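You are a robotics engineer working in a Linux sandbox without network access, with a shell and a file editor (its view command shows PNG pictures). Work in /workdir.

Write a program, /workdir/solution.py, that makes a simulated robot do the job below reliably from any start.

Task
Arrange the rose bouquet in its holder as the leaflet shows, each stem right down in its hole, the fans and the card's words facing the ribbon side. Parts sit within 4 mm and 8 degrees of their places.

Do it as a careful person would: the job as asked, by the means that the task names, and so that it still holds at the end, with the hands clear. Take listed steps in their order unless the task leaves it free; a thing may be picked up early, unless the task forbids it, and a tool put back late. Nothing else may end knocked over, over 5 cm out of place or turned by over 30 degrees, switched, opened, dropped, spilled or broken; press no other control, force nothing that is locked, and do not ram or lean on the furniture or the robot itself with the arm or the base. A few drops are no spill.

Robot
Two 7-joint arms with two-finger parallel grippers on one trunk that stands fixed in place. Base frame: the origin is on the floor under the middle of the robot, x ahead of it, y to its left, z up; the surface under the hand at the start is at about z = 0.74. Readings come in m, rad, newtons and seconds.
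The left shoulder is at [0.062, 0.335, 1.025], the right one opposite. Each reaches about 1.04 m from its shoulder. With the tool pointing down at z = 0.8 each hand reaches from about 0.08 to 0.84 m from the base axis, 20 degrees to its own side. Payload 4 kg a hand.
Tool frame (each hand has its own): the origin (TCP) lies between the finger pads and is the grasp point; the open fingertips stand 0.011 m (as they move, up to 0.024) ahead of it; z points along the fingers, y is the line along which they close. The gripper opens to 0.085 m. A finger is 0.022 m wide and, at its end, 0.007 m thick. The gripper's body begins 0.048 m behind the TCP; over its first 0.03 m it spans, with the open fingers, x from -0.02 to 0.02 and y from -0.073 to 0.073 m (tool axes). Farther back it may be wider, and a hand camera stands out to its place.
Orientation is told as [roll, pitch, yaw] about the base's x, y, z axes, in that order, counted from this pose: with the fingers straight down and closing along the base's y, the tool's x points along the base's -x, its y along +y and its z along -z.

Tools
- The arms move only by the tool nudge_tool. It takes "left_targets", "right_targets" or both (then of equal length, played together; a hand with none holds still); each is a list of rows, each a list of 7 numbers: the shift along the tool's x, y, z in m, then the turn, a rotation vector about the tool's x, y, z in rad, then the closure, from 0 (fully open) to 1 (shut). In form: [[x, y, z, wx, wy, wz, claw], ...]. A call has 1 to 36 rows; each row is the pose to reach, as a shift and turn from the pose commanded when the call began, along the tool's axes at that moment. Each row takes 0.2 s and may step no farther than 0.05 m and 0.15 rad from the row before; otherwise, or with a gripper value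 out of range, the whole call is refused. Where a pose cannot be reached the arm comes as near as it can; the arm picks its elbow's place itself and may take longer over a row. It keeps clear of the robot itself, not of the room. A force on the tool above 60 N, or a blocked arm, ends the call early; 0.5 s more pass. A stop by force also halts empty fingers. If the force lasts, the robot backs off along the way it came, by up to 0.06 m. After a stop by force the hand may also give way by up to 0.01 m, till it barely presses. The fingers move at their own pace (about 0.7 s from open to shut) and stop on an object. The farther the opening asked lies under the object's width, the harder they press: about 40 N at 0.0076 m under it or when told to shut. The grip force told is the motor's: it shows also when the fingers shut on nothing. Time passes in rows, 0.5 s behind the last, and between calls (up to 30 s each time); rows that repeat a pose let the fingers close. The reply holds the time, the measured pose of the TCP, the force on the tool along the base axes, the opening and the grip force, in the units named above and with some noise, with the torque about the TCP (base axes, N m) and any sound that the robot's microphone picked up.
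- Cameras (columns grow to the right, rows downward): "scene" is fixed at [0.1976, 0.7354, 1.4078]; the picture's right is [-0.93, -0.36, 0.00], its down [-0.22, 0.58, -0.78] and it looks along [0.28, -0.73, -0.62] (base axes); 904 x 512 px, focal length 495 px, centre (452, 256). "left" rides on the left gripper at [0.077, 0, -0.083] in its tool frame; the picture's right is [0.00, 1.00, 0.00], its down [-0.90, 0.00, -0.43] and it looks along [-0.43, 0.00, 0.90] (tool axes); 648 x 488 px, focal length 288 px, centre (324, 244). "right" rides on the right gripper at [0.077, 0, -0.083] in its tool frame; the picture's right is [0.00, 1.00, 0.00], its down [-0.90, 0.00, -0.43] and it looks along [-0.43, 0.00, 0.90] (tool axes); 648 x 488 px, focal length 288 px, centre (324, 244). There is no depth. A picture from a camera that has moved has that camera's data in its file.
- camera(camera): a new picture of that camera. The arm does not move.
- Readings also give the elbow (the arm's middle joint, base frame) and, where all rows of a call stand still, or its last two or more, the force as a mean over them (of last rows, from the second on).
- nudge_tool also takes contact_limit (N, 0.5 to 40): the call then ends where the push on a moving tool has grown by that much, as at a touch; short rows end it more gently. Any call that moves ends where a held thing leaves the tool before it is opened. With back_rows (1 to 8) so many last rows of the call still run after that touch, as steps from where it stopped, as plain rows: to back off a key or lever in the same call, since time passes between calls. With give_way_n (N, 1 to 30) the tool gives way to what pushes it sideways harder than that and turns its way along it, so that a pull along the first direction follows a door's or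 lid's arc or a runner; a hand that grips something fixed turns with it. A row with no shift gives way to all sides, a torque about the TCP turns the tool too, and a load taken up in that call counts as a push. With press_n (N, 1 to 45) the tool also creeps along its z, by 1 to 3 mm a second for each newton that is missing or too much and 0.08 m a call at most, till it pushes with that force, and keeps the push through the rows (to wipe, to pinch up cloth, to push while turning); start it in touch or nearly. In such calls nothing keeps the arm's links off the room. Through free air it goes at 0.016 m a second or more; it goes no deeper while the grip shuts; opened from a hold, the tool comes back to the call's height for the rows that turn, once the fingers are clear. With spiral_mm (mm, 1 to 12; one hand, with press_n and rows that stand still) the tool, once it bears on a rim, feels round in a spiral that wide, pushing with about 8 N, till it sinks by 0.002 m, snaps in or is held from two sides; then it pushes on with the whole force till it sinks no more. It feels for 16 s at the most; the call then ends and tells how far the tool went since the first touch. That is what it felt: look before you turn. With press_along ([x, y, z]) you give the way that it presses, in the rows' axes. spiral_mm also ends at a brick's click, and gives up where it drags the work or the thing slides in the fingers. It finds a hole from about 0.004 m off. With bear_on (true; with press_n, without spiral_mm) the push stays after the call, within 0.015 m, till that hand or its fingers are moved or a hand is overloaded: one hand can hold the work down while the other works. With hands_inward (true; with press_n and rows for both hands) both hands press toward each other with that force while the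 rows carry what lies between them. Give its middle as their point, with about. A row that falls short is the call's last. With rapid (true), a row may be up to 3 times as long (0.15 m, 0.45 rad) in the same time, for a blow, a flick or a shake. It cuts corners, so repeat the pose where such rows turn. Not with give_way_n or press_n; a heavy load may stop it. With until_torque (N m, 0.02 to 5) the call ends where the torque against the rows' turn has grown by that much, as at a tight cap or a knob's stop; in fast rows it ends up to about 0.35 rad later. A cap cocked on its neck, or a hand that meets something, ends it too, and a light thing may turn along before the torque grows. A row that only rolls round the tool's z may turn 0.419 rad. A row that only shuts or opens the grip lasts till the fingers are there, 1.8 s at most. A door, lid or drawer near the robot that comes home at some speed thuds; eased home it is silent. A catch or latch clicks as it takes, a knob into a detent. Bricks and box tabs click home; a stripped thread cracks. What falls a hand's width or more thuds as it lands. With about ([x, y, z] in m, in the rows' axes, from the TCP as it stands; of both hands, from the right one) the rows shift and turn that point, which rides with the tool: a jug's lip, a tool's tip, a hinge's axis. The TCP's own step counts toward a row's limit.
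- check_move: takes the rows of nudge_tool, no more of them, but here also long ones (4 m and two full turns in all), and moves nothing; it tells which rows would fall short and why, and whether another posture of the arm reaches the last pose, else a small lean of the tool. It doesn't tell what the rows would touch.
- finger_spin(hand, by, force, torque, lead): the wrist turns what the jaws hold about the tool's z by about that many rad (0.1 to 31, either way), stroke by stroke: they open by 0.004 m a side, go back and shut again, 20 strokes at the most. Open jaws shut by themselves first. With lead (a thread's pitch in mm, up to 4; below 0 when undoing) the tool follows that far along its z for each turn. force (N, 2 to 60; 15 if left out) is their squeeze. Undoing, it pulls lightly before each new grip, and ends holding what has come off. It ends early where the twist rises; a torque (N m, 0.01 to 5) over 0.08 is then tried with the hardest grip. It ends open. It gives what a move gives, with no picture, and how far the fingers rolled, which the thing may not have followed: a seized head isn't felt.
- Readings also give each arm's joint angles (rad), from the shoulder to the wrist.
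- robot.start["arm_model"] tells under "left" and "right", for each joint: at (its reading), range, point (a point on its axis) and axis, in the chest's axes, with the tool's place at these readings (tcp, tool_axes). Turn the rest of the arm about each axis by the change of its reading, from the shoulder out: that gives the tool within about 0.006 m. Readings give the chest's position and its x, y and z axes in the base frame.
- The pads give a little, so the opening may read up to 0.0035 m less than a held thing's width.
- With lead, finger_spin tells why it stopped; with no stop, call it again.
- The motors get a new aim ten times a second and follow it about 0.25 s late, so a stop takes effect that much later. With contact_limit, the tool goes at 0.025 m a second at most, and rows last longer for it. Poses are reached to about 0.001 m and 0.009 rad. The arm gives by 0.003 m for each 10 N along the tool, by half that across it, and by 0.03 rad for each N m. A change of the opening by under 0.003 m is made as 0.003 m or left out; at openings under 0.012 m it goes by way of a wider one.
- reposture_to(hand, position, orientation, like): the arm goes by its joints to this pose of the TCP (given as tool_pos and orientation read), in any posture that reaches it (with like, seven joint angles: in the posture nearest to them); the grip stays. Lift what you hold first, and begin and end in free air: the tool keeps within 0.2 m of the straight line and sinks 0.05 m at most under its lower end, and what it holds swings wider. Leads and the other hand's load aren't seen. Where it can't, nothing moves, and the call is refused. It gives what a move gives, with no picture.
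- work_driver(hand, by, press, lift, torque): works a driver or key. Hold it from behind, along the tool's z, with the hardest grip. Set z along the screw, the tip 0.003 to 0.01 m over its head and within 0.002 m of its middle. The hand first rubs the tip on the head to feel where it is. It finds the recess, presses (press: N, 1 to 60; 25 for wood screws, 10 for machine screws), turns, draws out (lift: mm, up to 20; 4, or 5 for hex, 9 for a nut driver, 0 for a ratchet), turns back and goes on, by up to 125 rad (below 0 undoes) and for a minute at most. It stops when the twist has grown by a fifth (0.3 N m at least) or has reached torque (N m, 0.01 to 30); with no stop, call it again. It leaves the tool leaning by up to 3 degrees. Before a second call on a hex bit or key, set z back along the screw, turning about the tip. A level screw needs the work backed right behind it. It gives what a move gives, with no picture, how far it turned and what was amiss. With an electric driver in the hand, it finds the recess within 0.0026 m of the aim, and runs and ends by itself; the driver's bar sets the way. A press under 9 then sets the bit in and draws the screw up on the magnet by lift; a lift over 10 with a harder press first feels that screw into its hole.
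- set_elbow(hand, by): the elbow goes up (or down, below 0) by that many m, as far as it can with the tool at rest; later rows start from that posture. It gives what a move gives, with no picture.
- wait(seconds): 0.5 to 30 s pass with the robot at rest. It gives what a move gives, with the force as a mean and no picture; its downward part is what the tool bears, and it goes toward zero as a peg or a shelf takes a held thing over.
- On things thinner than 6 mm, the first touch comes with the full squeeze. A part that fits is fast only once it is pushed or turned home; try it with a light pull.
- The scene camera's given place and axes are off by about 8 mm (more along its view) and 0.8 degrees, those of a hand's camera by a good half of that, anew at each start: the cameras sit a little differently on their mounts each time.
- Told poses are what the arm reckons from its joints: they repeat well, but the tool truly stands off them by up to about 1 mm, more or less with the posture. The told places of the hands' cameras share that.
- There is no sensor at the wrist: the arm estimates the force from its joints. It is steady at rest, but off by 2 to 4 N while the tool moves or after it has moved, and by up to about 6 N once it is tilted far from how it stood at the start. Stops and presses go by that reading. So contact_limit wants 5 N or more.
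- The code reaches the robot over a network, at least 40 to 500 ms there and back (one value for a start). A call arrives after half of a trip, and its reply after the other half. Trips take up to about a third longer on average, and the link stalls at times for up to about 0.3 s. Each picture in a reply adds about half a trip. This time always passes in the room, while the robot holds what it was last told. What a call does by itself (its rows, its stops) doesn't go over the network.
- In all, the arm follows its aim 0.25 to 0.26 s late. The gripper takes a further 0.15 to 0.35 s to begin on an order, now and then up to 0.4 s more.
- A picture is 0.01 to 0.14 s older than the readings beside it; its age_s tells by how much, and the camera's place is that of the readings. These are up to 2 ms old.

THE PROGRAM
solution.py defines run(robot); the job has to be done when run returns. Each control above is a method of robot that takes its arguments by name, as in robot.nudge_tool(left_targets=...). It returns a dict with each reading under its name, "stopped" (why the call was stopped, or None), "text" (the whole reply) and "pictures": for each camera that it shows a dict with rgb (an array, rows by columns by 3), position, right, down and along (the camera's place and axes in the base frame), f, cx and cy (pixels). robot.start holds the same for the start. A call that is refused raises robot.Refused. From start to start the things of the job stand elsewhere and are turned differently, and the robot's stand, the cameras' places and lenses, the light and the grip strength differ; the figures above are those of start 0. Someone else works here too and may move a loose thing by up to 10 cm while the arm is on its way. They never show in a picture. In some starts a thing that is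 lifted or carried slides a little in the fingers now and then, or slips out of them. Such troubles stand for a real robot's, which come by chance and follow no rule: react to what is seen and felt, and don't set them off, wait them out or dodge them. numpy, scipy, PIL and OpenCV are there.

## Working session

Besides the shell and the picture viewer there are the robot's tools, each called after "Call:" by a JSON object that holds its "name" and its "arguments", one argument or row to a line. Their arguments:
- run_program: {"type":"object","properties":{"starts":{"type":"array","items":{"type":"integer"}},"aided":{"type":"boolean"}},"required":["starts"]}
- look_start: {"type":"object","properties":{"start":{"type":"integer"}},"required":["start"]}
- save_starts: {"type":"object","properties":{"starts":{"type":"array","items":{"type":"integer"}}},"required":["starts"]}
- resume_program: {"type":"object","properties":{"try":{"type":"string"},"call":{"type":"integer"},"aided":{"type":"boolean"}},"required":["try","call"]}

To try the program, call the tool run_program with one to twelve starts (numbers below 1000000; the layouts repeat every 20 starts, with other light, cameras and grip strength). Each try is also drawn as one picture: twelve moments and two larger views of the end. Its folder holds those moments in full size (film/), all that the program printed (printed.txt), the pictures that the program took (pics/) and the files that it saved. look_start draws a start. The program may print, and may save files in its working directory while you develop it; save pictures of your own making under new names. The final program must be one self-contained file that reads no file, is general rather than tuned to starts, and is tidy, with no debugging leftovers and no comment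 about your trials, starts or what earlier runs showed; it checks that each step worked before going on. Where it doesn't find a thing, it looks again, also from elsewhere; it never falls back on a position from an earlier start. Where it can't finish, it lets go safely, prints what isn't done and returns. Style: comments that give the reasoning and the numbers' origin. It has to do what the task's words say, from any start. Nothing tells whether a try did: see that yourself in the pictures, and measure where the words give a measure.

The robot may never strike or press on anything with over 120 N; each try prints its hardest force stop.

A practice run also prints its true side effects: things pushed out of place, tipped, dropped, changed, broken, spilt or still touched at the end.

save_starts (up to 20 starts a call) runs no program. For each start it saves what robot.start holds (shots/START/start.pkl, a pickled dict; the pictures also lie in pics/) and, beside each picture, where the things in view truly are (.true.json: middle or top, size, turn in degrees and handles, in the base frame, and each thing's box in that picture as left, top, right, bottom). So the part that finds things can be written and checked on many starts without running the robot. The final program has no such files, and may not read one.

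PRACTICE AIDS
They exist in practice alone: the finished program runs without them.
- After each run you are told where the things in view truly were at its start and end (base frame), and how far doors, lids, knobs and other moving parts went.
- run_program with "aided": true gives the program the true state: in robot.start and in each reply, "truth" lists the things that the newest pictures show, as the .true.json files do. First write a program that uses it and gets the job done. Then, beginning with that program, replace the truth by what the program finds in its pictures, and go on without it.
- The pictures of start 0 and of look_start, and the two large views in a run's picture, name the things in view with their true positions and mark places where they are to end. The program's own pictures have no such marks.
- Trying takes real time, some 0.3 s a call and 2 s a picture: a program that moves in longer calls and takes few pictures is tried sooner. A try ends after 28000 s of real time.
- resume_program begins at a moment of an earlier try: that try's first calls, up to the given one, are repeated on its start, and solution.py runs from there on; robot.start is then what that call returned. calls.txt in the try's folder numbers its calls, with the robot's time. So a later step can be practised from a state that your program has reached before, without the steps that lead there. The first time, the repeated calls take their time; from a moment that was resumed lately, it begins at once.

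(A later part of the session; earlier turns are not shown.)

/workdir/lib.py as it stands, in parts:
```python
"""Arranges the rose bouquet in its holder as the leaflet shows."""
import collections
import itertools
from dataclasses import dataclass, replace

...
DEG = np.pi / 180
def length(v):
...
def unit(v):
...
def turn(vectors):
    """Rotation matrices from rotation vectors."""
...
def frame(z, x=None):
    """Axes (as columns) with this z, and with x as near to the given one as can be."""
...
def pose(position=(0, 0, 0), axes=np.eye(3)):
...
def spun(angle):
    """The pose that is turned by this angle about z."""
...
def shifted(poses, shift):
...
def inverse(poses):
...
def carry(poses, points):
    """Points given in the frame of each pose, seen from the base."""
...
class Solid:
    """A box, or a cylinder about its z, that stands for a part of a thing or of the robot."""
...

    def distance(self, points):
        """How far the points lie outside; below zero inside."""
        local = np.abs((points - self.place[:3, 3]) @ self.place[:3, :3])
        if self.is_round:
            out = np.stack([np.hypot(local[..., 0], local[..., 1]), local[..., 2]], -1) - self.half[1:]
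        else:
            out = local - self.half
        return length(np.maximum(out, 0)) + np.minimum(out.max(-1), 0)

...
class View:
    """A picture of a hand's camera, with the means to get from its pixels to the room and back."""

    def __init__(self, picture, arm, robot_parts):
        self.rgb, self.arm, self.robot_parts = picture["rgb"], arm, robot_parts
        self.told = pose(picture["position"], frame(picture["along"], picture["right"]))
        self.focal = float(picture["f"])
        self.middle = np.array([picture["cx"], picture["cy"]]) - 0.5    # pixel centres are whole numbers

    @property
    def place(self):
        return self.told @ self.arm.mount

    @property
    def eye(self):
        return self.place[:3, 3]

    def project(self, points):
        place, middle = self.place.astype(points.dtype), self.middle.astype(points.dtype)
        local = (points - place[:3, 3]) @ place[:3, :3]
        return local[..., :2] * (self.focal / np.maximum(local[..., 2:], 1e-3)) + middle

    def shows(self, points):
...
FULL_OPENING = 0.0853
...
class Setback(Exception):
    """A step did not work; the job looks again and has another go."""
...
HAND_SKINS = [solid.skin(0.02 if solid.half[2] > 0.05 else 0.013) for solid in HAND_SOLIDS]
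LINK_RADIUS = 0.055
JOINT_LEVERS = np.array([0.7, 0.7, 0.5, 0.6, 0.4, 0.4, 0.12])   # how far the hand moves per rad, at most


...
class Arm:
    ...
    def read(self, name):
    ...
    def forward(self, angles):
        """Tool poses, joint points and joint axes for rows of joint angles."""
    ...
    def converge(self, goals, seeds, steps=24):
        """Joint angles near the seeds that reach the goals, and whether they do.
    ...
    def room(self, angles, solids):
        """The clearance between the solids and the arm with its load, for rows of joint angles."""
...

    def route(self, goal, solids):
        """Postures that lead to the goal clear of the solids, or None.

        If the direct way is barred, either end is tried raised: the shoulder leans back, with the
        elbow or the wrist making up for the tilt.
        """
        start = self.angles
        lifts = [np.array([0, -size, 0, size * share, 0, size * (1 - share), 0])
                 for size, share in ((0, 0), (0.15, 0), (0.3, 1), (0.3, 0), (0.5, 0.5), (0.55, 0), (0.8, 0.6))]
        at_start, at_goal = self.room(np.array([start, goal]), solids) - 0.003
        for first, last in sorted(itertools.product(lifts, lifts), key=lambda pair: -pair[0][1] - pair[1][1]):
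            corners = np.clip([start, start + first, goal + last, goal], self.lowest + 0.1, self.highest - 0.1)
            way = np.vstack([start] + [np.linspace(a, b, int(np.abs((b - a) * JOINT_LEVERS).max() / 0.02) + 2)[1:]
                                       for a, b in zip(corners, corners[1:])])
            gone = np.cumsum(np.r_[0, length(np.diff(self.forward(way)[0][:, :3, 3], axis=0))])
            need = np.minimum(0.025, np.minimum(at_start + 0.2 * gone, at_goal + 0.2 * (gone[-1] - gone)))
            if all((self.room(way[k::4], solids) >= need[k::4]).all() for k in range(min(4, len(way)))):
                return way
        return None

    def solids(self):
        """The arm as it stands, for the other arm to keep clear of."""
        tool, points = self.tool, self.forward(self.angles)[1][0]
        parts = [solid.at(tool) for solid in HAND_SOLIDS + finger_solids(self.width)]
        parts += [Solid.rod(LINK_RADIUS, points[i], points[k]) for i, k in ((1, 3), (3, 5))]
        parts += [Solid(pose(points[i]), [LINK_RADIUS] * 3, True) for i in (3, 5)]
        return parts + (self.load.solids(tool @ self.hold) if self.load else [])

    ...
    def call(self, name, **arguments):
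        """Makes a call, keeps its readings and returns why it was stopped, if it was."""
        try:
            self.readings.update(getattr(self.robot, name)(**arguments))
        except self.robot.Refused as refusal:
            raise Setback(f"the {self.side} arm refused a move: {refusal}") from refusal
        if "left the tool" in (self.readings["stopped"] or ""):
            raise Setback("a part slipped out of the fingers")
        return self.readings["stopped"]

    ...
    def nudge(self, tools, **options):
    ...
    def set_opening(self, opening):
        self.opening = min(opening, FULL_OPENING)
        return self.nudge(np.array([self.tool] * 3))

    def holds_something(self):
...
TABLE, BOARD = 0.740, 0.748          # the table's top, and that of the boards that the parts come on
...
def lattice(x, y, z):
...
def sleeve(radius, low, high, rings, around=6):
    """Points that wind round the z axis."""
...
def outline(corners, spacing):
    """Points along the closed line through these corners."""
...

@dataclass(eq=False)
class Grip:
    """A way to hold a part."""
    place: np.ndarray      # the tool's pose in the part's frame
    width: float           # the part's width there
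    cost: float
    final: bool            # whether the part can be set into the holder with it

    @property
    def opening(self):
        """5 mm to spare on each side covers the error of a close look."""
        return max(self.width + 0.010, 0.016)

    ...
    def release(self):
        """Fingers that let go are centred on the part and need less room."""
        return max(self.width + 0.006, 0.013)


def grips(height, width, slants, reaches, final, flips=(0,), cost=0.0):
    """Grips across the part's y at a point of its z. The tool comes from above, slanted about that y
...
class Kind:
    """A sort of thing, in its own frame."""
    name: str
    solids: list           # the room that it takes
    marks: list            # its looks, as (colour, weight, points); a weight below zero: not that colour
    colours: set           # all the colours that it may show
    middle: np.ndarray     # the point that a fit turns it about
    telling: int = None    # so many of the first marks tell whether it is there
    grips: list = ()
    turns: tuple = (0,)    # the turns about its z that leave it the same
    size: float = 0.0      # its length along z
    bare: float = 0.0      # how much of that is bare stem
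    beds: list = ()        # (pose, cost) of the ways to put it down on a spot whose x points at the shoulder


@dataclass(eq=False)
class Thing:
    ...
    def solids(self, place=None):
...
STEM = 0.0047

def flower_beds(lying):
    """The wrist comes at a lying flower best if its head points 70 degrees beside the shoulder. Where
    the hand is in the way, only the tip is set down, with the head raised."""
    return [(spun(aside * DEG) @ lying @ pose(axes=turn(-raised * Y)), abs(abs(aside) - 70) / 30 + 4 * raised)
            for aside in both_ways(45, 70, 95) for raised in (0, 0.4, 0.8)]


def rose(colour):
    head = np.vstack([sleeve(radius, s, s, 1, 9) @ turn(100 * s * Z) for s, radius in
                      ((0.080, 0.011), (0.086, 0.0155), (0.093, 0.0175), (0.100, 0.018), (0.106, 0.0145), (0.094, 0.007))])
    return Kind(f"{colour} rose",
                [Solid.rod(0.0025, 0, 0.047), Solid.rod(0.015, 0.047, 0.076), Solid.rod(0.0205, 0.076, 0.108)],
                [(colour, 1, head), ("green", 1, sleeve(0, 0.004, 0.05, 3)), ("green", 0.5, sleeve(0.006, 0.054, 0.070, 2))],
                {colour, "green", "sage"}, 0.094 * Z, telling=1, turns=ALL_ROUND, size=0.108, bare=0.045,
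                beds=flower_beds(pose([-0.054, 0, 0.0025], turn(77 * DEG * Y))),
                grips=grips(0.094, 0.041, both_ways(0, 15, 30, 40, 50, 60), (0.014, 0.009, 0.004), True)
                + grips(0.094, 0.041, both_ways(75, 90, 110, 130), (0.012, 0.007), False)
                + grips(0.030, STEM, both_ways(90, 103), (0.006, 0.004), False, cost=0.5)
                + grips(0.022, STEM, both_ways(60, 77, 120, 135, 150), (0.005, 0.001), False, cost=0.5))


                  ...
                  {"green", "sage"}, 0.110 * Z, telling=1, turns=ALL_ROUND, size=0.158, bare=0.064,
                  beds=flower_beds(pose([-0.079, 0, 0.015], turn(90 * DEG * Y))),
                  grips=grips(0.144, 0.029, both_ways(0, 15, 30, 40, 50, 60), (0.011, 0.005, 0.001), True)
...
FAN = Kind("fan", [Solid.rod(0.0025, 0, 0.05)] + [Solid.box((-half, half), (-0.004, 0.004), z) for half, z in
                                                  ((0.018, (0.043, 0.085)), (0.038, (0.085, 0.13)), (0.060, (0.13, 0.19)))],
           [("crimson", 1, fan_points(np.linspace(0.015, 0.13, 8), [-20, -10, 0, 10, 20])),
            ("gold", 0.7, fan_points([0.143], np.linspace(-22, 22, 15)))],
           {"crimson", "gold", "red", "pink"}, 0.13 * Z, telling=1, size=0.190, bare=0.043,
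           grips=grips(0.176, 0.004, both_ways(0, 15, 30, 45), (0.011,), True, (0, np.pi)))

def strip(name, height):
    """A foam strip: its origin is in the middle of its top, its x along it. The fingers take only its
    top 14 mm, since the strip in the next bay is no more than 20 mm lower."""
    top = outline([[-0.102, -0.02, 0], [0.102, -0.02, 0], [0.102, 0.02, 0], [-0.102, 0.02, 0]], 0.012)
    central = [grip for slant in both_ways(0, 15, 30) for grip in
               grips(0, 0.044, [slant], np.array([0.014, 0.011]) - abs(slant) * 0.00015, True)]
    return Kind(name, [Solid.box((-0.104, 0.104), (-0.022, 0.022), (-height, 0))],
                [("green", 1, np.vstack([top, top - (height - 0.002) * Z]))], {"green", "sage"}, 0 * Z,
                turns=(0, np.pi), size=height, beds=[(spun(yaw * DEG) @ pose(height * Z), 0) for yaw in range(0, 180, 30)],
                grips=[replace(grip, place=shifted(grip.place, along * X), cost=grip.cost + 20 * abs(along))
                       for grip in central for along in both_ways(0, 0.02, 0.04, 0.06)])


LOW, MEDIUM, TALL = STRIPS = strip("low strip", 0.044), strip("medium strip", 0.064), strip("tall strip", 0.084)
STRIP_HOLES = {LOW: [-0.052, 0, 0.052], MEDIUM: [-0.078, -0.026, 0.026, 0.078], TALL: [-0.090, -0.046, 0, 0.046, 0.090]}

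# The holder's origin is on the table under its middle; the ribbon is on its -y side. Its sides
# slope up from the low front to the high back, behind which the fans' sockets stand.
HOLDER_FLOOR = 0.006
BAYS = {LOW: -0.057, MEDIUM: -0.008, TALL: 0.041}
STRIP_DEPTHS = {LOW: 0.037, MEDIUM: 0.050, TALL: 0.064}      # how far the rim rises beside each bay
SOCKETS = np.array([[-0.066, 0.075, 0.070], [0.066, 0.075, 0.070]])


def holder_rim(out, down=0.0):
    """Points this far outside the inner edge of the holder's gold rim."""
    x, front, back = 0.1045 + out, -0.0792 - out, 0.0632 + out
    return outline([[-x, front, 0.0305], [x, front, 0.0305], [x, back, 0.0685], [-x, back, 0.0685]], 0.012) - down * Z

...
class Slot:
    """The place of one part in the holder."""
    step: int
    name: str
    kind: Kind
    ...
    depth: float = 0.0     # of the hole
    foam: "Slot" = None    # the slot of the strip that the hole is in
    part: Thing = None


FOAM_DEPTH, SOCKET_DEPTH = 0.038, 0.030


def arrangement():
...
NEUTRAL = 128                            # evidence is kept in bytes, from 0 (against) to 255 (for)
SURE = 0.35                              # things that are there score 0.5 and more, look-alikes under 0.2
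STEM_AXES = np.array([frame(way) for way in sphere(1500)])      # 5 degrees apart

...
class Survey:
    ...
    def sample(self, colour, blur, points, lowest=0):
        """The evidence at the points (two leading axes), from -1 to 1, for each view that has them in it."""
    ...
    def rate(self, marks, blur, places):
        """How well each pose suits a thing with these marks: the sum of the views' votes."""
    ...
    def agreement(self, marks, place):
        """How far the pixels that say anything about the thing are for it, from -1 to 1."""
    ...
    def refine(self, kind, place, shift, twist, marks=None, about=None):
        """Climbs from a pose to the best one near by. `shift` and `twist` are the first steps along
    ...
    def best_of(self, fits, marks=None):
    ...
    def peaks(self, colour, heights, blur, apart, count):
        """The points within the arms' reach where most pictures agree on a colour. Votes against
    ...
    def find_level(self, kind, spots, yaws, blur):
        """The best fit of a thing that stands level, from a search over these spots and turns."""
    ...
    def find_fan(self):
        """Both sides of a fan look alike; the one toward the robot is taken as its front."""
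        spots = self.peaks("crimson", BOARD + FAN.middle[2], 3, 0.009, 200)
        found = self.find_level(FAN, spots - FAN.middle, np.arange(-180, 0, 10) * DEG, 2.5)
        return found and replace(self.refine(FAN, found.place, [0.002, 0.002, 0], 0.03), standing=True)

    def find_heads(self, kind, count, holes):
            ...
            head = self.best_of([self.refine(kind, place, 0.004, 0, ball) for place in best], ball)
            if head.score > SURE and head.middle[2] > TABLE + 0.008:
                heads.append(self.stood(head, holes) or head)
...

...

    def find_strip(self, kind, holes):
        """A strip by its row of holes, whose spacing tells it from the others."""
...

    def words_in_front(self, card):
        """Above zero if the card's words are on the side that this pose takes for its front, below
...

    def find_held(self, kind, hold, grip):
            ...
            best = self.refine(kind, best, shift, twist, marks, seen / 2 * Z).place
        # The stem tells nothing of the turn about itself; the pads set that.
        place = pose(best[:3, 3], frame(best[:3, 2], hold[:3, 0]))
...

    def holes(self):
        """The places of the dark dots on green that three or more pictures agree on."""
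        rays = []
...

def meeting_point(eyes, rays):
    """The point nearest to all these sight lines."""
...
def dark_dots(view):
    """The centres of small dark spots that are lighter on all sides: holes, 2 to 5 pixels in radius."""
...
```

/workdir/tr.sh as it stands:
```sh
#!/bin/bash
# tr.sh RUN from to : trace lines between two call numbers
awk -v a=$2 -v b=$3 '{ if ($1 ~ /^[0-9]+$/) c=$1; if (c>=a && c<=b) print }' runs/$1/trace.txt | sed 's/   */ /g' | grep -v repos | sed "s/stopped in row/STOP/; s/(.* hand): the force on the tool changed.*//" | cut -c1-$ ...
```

View /workdir/tmp/a.png

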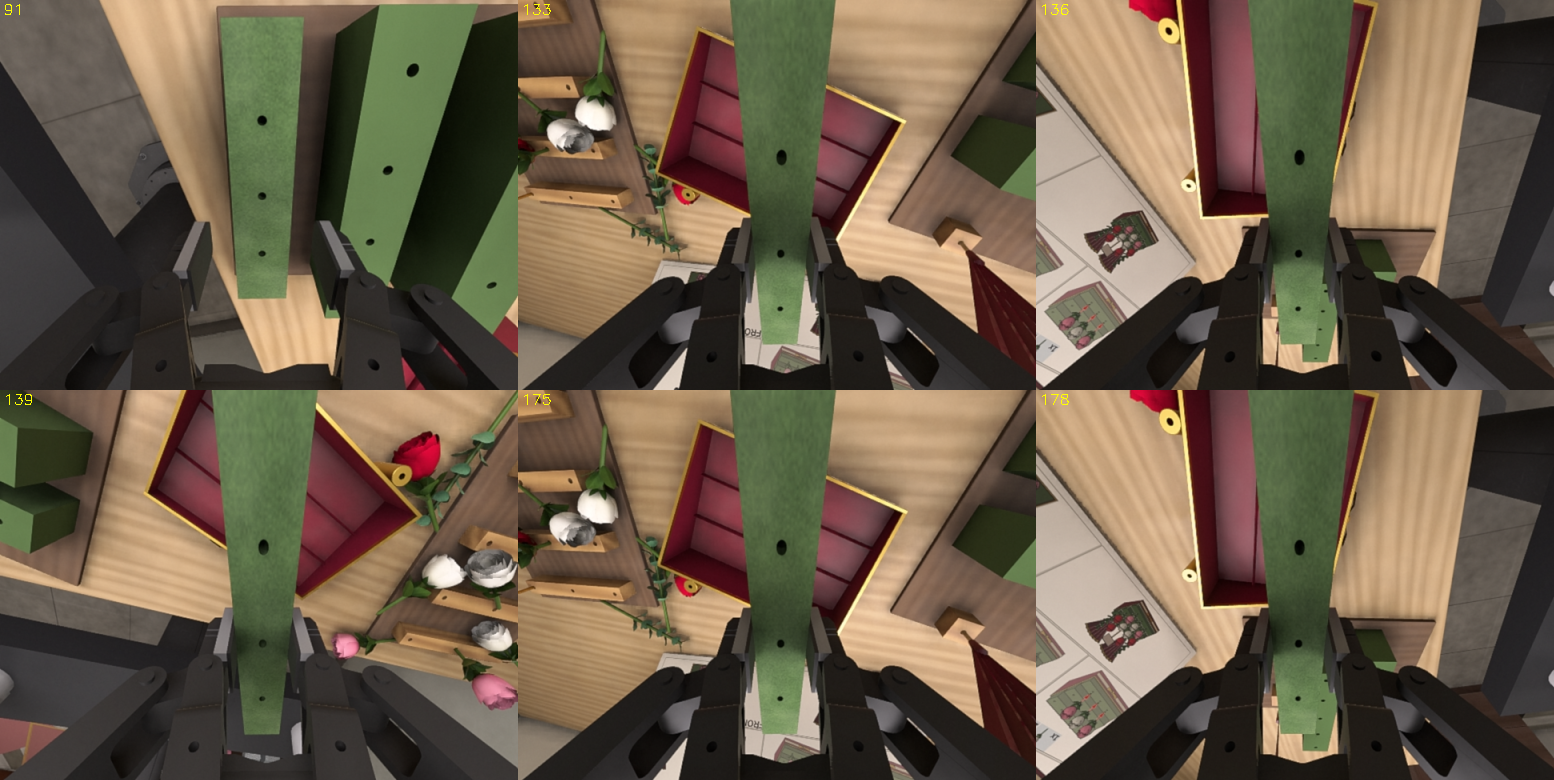

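```bash
cd /workdir
grep -n "fan@" runs/018_start44/trace.txt | sed 's/  */ /g' | head -12; python3 pics.py 018_start41 554 574 018_start44 91 94 97 -n 3 -s 0.7; grep -n "take_stock pics" runs/018_start44/trace.txt | cut -c1-110 | head -8
```

```text
10: NEW fan@[0.549 0.157 0.843] t3 s0.90
11: NEW fan@[ 0.297 -0.379 0.844] t14 s0.49
108: fan@[0.549 0.157 0.843] t3 s0.87
109: fan@[ 0.302 -0.378 0.844] t15 s0.49
163: fan@[ 0.289 -0.374 0.842] t18 s0.48
179: fan@[ 0.291 -0.38 0.844] t14 s0.50
253: fan@[ 0.291 -0.38 0.844] t14 s0.23
263: fan@[0.549 0.157 0.843] t3 s0.89
275: NEW fan@[0.525 0.269 0.843] t3 s0.93 [1.8s]
5:  67   74.3   > take_stock pics [7, 10, 13, 16, 20, 23, 26, 29, 32, 35, 38, 41, 46, 49, 52, 55, 58, 61, 64, 
32:  87  120.5   > take_stock pics [80, 83, 87]
59: 128  197.9   > take_stock pics [122, 125, 128]
85: 168  270.5   > take_stock pics [162, 165, 168]
106: 244  354.8   > take_stock pics [186, 189, 192, 195, 198, 201, 204, 207, 210, 213, 216, 219, 222, 225, 228
133: 264  391.4   > take_stock pics [257, 260, 264]
161: 309  478.1   > take_stock pics [303, 306, 309]
177: 321  497.4   > take_stock pics [315, 318, 321]
```

View /workdir/tmp/a.png

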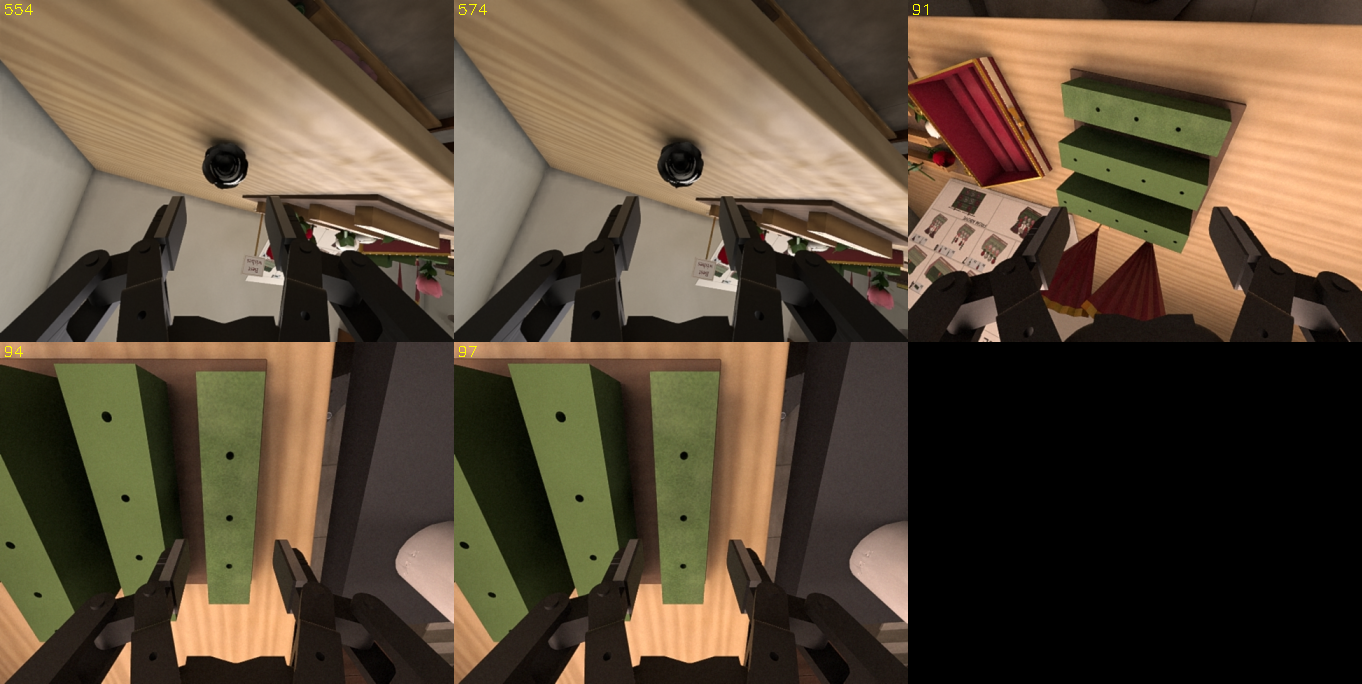

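```bash
cd /workdir && cp -r src src_v1 && cat > ed.py <<'EOF'
def sub(f,a,b):
    f='/workdir/'+(f if '/' in f or f.endswith('.py') else 'src/'+[n for n in __import__('os').listdir('/workdir/src') if n[0]==f][0])
    s=open(f).read(); assert s.count(a)==1,(f,s.count(a),a); open(f,'w').write(s.replace(a,b))
def span(f,a,b,new):
    """replace from the start of a up to (not including) b; b=None: to the end"""
    f='/workdir/'+(f if '/' in f or f.endswith('.py') else 'src/'+[n for n in __import__('os').listdir('/workdir/src') if n[0]==f][0])
    s=open(f).read(); assert s.count(a)==1,(f,s.count(a),a); i=s.index(a); k=len(s) if b is None else s.index(b,i+1)
    open(f,'w').write(s[:i]+new+s[k:])
EOF
python3 - <<'EOF'
from ed import *
sub('a','import collections\n','import collections\nimport functools\n')
sub('a','''    def distance(self, points):''','''    def grown(self, by):
        return Solid(self.place, np.maximum(self.half + by, 0.0005), self.is_round)

    def distance(self, points):''')
# ---------------- arm
span('c','    def route(self','    def solids(self)','''    def raised(self, angles):
        """This posture and some above it: with the tool lifted straight, or with the arm leaned back."""
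        tool = self.forward(angles)[0][0]
        ways = unit([Z, Z - tool[:3, 2], Z + 0.7 * unit(self.shoulder + 0.42 * X - tool[:3, 3])])
        lifted, reached = self.converge(shifted(tool, np.vstack([size * ways for size in (0.06, 0.13, 0.22)])), angles, 12)
        leaned = [angles + size * np.array([0, -1, 0, share, 0, 1 - share, 0]) for size, share in ((0.25, 0), (0.5, 0.5), (0.8, 0.6))]
        return np.vstack([angles, lifted[reached], np.clip(leaned, self.lowest + 0.1, self.highest - 0.1)])

    def route(self, goal, solids):
        """Postures that lead to the goal clear of the solids, or None.

        The way may go by a raised posture at either end and by a high one half way. It keeps 25 mm
        of room where it can, and less toward an end that has less.
        """
        ends = np.array([self.angles, goal])
        end_points, end_rooms = self.forward(ends)[0][:, :3, 3], self.room(ends, solids) - 0.003
        high = np.r_[ends[:, 0].mean(), HIGH_POSTURE, ends[:, 6].mean()]

        @functools.cache
        def leg(first, last):
            way = np.linspace(first, last, int(np.abs(np.subtract(last, first) * JOINT_LEVERS).max() / 0.02) + 2)[1:]
            needs = (end_rooms + 0.2 * length(self.forward(way)[0][:, None, :3, 3] - end_points)).min(1)
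            margin = 0.025
            for k in range(min(4, len(way))):
                if margin > 0.006:
                    rooms = self.room(way[k::4], solids)
                    margin = rooms[rooms < needs[k::4]].min(initial=margin)
            return way, margin

        options = [np.array([ends[0], first, *middle, last, goal])
                   for first in self.raised(ends[0]) for last in self.raised(goal) for middle in ([], [high])]
        best, best_margin = None, 0.006
        for corners in sorted(options, key=lambda corners: length(np.diff(corners, axis=0) * JOINT_LEVERS).sum()):
            legs = list(itertools.pairwise(map(tuple, corners)))
            if all(leg(*pair)[1] > best_margin + 0.002 for pair in [legs[0], legs[-1]] + legs[1:-1]):
                best = np.vstack([ends[0]] + [leg(*pair)[0] for pair in legs])
                best_margin = min(leg(*pair)[1] for pair in legs)
                if best_margin > 0.02:
                    break
        return best

''')
sub('c','''        options = [np.array([ends[0], first, *middle, last, goal])
                   for first in self.raised(ends[0]) for last in self.raised(goal) for middle in ([], [high])]
''','''        options = [np.array([ends[0], first, *middle, last, goal])
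                   for first, middle, last in itertools.product(self.raised(ends[0]), ([], [high]), self.raised(goal))]
''')
sub('c','LINK_RADIUS = 0.055\n','LINK_RADIUS = 0.055\nHIGH_POSTURE = [0.1, 0, 1.4, 0, 1.5]     # joints 2 to 6 with the hand drawn back, high over the table\n')
sub('c','''        if "left the tool" in (self.readings["stopped"] or ""):
            raise Setback("a part slipped out of the fingers")
''','')
sub('c','''        self.opening = min(opening, FULL_OPENING)
        return self.nudge(np.array([self.tool] * 3))
''','''        """Foam that gives under the fingers may end the call early, as if it had left them."""
        self.opening = opening
        if self.nudge(np.array([self.tool] * 3)):
            self.nudge(np.array([self.tool] * 3))
''')
# ---------------- things
sub('d','return max(self.width + 0.010, 0.016)','return np.clip(self.width + 0.010, 0.016, FULL_OPENING)')
sub('d','return max(self.width + 0.006, 0.013)','return np.clip(self.width + 0.006, 0.013, FULL_OPENING)')
sub('d','''    beds: list = ()        # (pose, cost) of the ways to put it down on a spot whose x points at the shoulder
''','''    beds: list = ()
    sure: float = 0.35     # the score that tells it from what only looks like it
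''')
sub('d','''@dataclass(eq=False)
class Kind:''','''@dataclass(eq=False)
class Bed:
    """A way to put a part down on a spot of the table whose x points at the shoulder."""
    release: np.ndarray    # its pose when the fingers open
    rest: np.ndarray       # and when it has settled
    cost: float


@dataclass(eq=False)
class Kind:''')
sub('d','''    @property
    def axis(self):''','''    @property
    def certain(self):
        return self.score > self.kind.sure

    @property
    def axis(self):''')
span('d','def flower_beds(','def rose(colour)','''def flower_beds(size, thickness, lying):
    """For a flower that lies with its axis so many degrees off the upright. The wrist comes at it best
    if its head points 70 degrees beside the shoulder. Where the hand is in the way, one end is set
    down and the other falls."""
    def on_table(tilt):
        axes = turn(tilt * DEG * Y)
        lowest = min(-STEM / 2, 0.8 * size * axes[2, 2] - thickness / 2 * axes[0, 2], size * axes[2, 2] - thickness / 3)
        return pose([-size / 2, 0, -lowest], axes)

    return [Bed(spun(aside * DEG) @ on_table(lying + off), spun(aside * DEG) @ on_table(lying), abs(abs(aside) - 70) / 60 + abs(off) / 15)
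            for aside in both_ways(20, 45, 70, 95) for off in (0, -20, -45, 20)]


''')
sub('d','beds=flower_beds(pose([-0.054, 0, 0.0025], turn(77 * DEG * Y))),','beds=flower_beds(0.108, 0.041, 80),')
sub('d','beds=flower_beds(pose([-0.079, 0, 0.015], turn(90 * DEG * Y))),','beds=flower_beds(0.158, 0.030, 90),')
sub('d','0.13 * Z, telling=1, size=0.190, bare=0.043,','0.13 * Z, telling=1, size=0.190, bare=0.043, sure=0.6,')
span('d','def strip(name','LOW, MEDIUM, TALL =','''def strip(name, height):
    """A foam strip: its origin is in the middle of its top, its x along it.

    To set it in, the fingers take only its top 14 mm, since the strip in the next bay is no more than
    20 mm lower. One that has toppled is taken by another face and stood on its end, where the
    fingers can get at its top.
    """
    middle, half = -height / 2 * Z, np.array([0.104, 0.022, height / 2])
    section = lattice(0, [-0.02, 0.02], [-0.002, 0.002 - height])
    edges = [np.linspace(-0.102 * X, 0.102 * X, 18) + corner for corner in section]
    edges += [outline(section[[0, 1, 3, 2]], 0.012) + end * X for end in (-0.102, 0.102)]
    found = []
    for quarter, slant, along in itertools.product(range(4), both_ways(0, 15, 30, 45, 60), both_ways(0, 0.02, 0.04, 0.06, 0.085)):
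        if quarter == 0 or (abs(slant) >= 45 and slant * along > 0):
            face = pose(middle + along * X, turn(quarter * np.pi / 2 * X))
            depths = np.array([0.022] if quarter else [0.014, 0.011])
            reaches = (depths - 0.011 * np.sin(abs(slant) * DEG)) / np.cos(slant * DEG)
            for grip in grips(half[2 - quarter % 2], 2 * half[1 + quarter % 2], [slant], reaches, quarter == 0):
                cost = 15 * abs(along) if grip.final else 2 + 15 * abs(abs(along) - 0.06)
                found.append(replace(grip, place=face @ grip.place, cost=grip.cost + cost))
    upright = [(spun(yaw * DEG) @ pose(height * Z), 0) for yaw in range(0, 180, 30)]
    on_end = [(spun(aside * DEG) @ pose(0.104 * Z - middle[2] * X, turn(90 * DEG * Y)), 1.5) for aside in both_ways(0, 35, 70, 105)]
    return Kind(name, [Solid(pose(middle), half)], [("green", 1, np.vstack(edges))], {"green", "sage"}, 0 * Z,
                turns=(0, np.pi), size=height, sure=0.6, grips=found,
                beds=[Bed(place, place, cost) for place, cost in upright + on_end])


''')
sub('d','''    part: Thing = None


FOAM_DEPTH, SOCKET_DEPTH = 0.038, 0.030
''','''    part: Thing = None
    in_rack: bool = False  # a hole of the rack, in the rack's frame, for a part that is in the way


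FOAM_DEPTH, SOCKET_DEPTH, RACK_DEPTH = 0.036, 0.030, 0.022      # as felt with a stem
''')
# ---------------- survey
sub('e','''SURE = 0.35                              # things that are there score 0.5 and more, look-alikes under 0.2
''','')
sub('e','if head.score > SURE and','if head.certain and')
sub('e','''        spots = self.peaks("crimson", BOARD + FAN.middle[2], 3, 0.009, 200)
        found = self.find_level(FAN, spots - FAN.middle,''','''        spots = self.peaks("crimson", BOARD + 0.16, 3, 0.009, 300)
        found = self.find_level(FAN, spots - 0.16 * Z,''')
span('e','    def find_strip(','    def words_in_front(','''    def find_upright_strip(self, kind, holes):
        """A strip by the row of holes in its top."""
        own, best, found = np.array(STRIP_HOLES[kind]), 1.5, None
        for (a, b), (first, second) in itertools.product(itertools.combinations(holes, 2), itertools.combinations(own, 2)):
            if abs(second - first - length(b - a)) < 0.002:
                gaps = length((a + np.outer(own - first, unit(b - a)))[:, None] - holes)
                met = gaps.min(1) < 0.004
                along, middle = np.polyfit(own[met], holes[gaps.argmin(1)[met]], 1)
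                place = pose(middle, frame(Z - along * along[2], along))
                # A part of a longer row has holes where this strip would have none.
                on_it = (np.abs(carry(inverse(place), holes)) < [0.115, 0.005, 0.005]).all(1).sum()
                score = self.agreement(kind.marks, place)
                merit = 2 * met.sum() - on_it + 6 * (score - 0.8)
                if merit > best and middle[2] - kind.size > TABLE - 0.005:
                    best, found = merit, Thing(kind, place, score)
        return found

    def find_toppled_strip(self, kind):
        """A strip by its outline: lying level on any face if that fits, or else leaning on something."""
        centre, half = kind.solids[0].place[:3, 3], kind.solids[0].half
        spots = self.peaks("green", np.arange(0.762, 0.86, 0.012), 7, 0.012, 30)
        if not len(spots):
            return None
        fits, yaws = [], spun(np.arange(0, 180, 8) * DEG)
        coarse = [(colour, weight, points[::4]) for colour, weight, points in kind.marks]
        for up, height in zip(np.eye(3), half):
            places = pose(np.array([[*spot[:2], ground + height] for spot in spots for ground in (TABLE, BOARD)]))
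            places = (places[:, None] @ yaws @ pose(axes=frame(up).T) @ pose(-centre)).reshape(-1, 4, 4)
            fits.append(self.refine(kind, places[np.argmax(self.rate(coarse, 3, places))], [0.008, 0.008, 0.002], [0, 0, 0.06], about=centre))
        leaning = (pose(spots[:4])[:, None] @ pose(axes=Rotation.random(800, 0).as_matrix()) @ pose(-centre)).reshape(-1, 4, 4)
        starts = [fit.place for fit in fits] + list(leaning[np.argsort(self.rate(coarse, 3, leaning))[-3:]])
        level = self.best_of(fits)
        free = self.best_of([self.refine(kind, self.refine(kind, place, 0.008, 0.15, about=centre).place, 0.002, 0.04, about=centre)
                             for place in starts])
        fit = free if free.score > level.score + 0.05 else level
        # Its top is the face that shows holes; if none does, it is the lowest one.
        rolls = np.arange(0, 2 * np.pi, np.pi / 2 if half[1] == half[2] else np.pi)
        places = fit.place @ pose(centre, turn(np.outer(rolls, X))) @ pose(-centre)
        votes = -1.5 * places[:, 2, 2]
        for view in self.views:
            holes, dots = view.project(carry(places, np.outer(STRIP_HOLES[kind], X))), dark_dots(view)
            facing = np.einsum("ni,ni->n", unit(view.eye - places[:, :3, 3]), places[:, :3, 2]) > 0.1
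            votes += facing * (length(holes[:, :, None] - dots).min(2, initial=99) < 6).sum(1)
        return replace(fit, place=places[np.argmax(votes)])

''')
span('e','''        # The stem tells nothing of the turn''','    def holes(self)','''        # Every picture must show the stem end at the same point.
        before, beyond = (self.sample("change", 0.7, carry(best[None], sleeve(0, *span, 1))).mean((1, 2)) > 0
                          for span in ((0.003, 0.009), (-0.009, -0.003)))
        # The stem tells nothing of the turn about itself; the pads set that.
        place = pose(best[:3, 3], frame(best[:3, 2], hold[:3, 0]))
        return Thing(kind, place, self.agreement(marks[:1], place) * (before.sum() >= len(self.views) - 1 and not beyond.any()))

''')
sub('e','''def meeting_point(''','''def find_held_strip(view, kind, hold):
    """The pose of a held strip from its holes, in a picture of the holding hand that is placed in the
    tool's frame. The strip can only have slid and pivoted between the pads."""
    holes, dots = np.outer(STRIP_HOLES[kind], X), dark_dots(view)

    def misses(moves):
        """Each hole's distance from the nearest dot in pixels, and the move's size, which counts a little."""
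        places = pose(moves[..., :1] * X + moves[..., 1:2] * Z, turn(moves[..., 2:] * Y)) @ hold
        gaps = length(view.project(carry(places, holes))[..., None, :] - dots).min(-1, initial=8)
        return np.concatenate([gaps, moves / [0.01, 0.01, 0.2]], -1), places

    moves = lattice(np.arange(-0.02, 0.0201, 0.001), np.arange(-0.016, 0.0121, 0.001), np.arange(-26, 27, 2) * DEG)
    best = moves[np.argmin(length(misses(moves)[0]))]
    gaps, place = misses(least_squares(lambda move: misses(move)[0], best, x_scale=[0.001, 0.001, 0.02]).x)
    return Thing(kind, place, float((gaps[:len(holes)] < 5).sum() >= 2))


def meeting_point(''')
EOF
```

```text
(no output)
```

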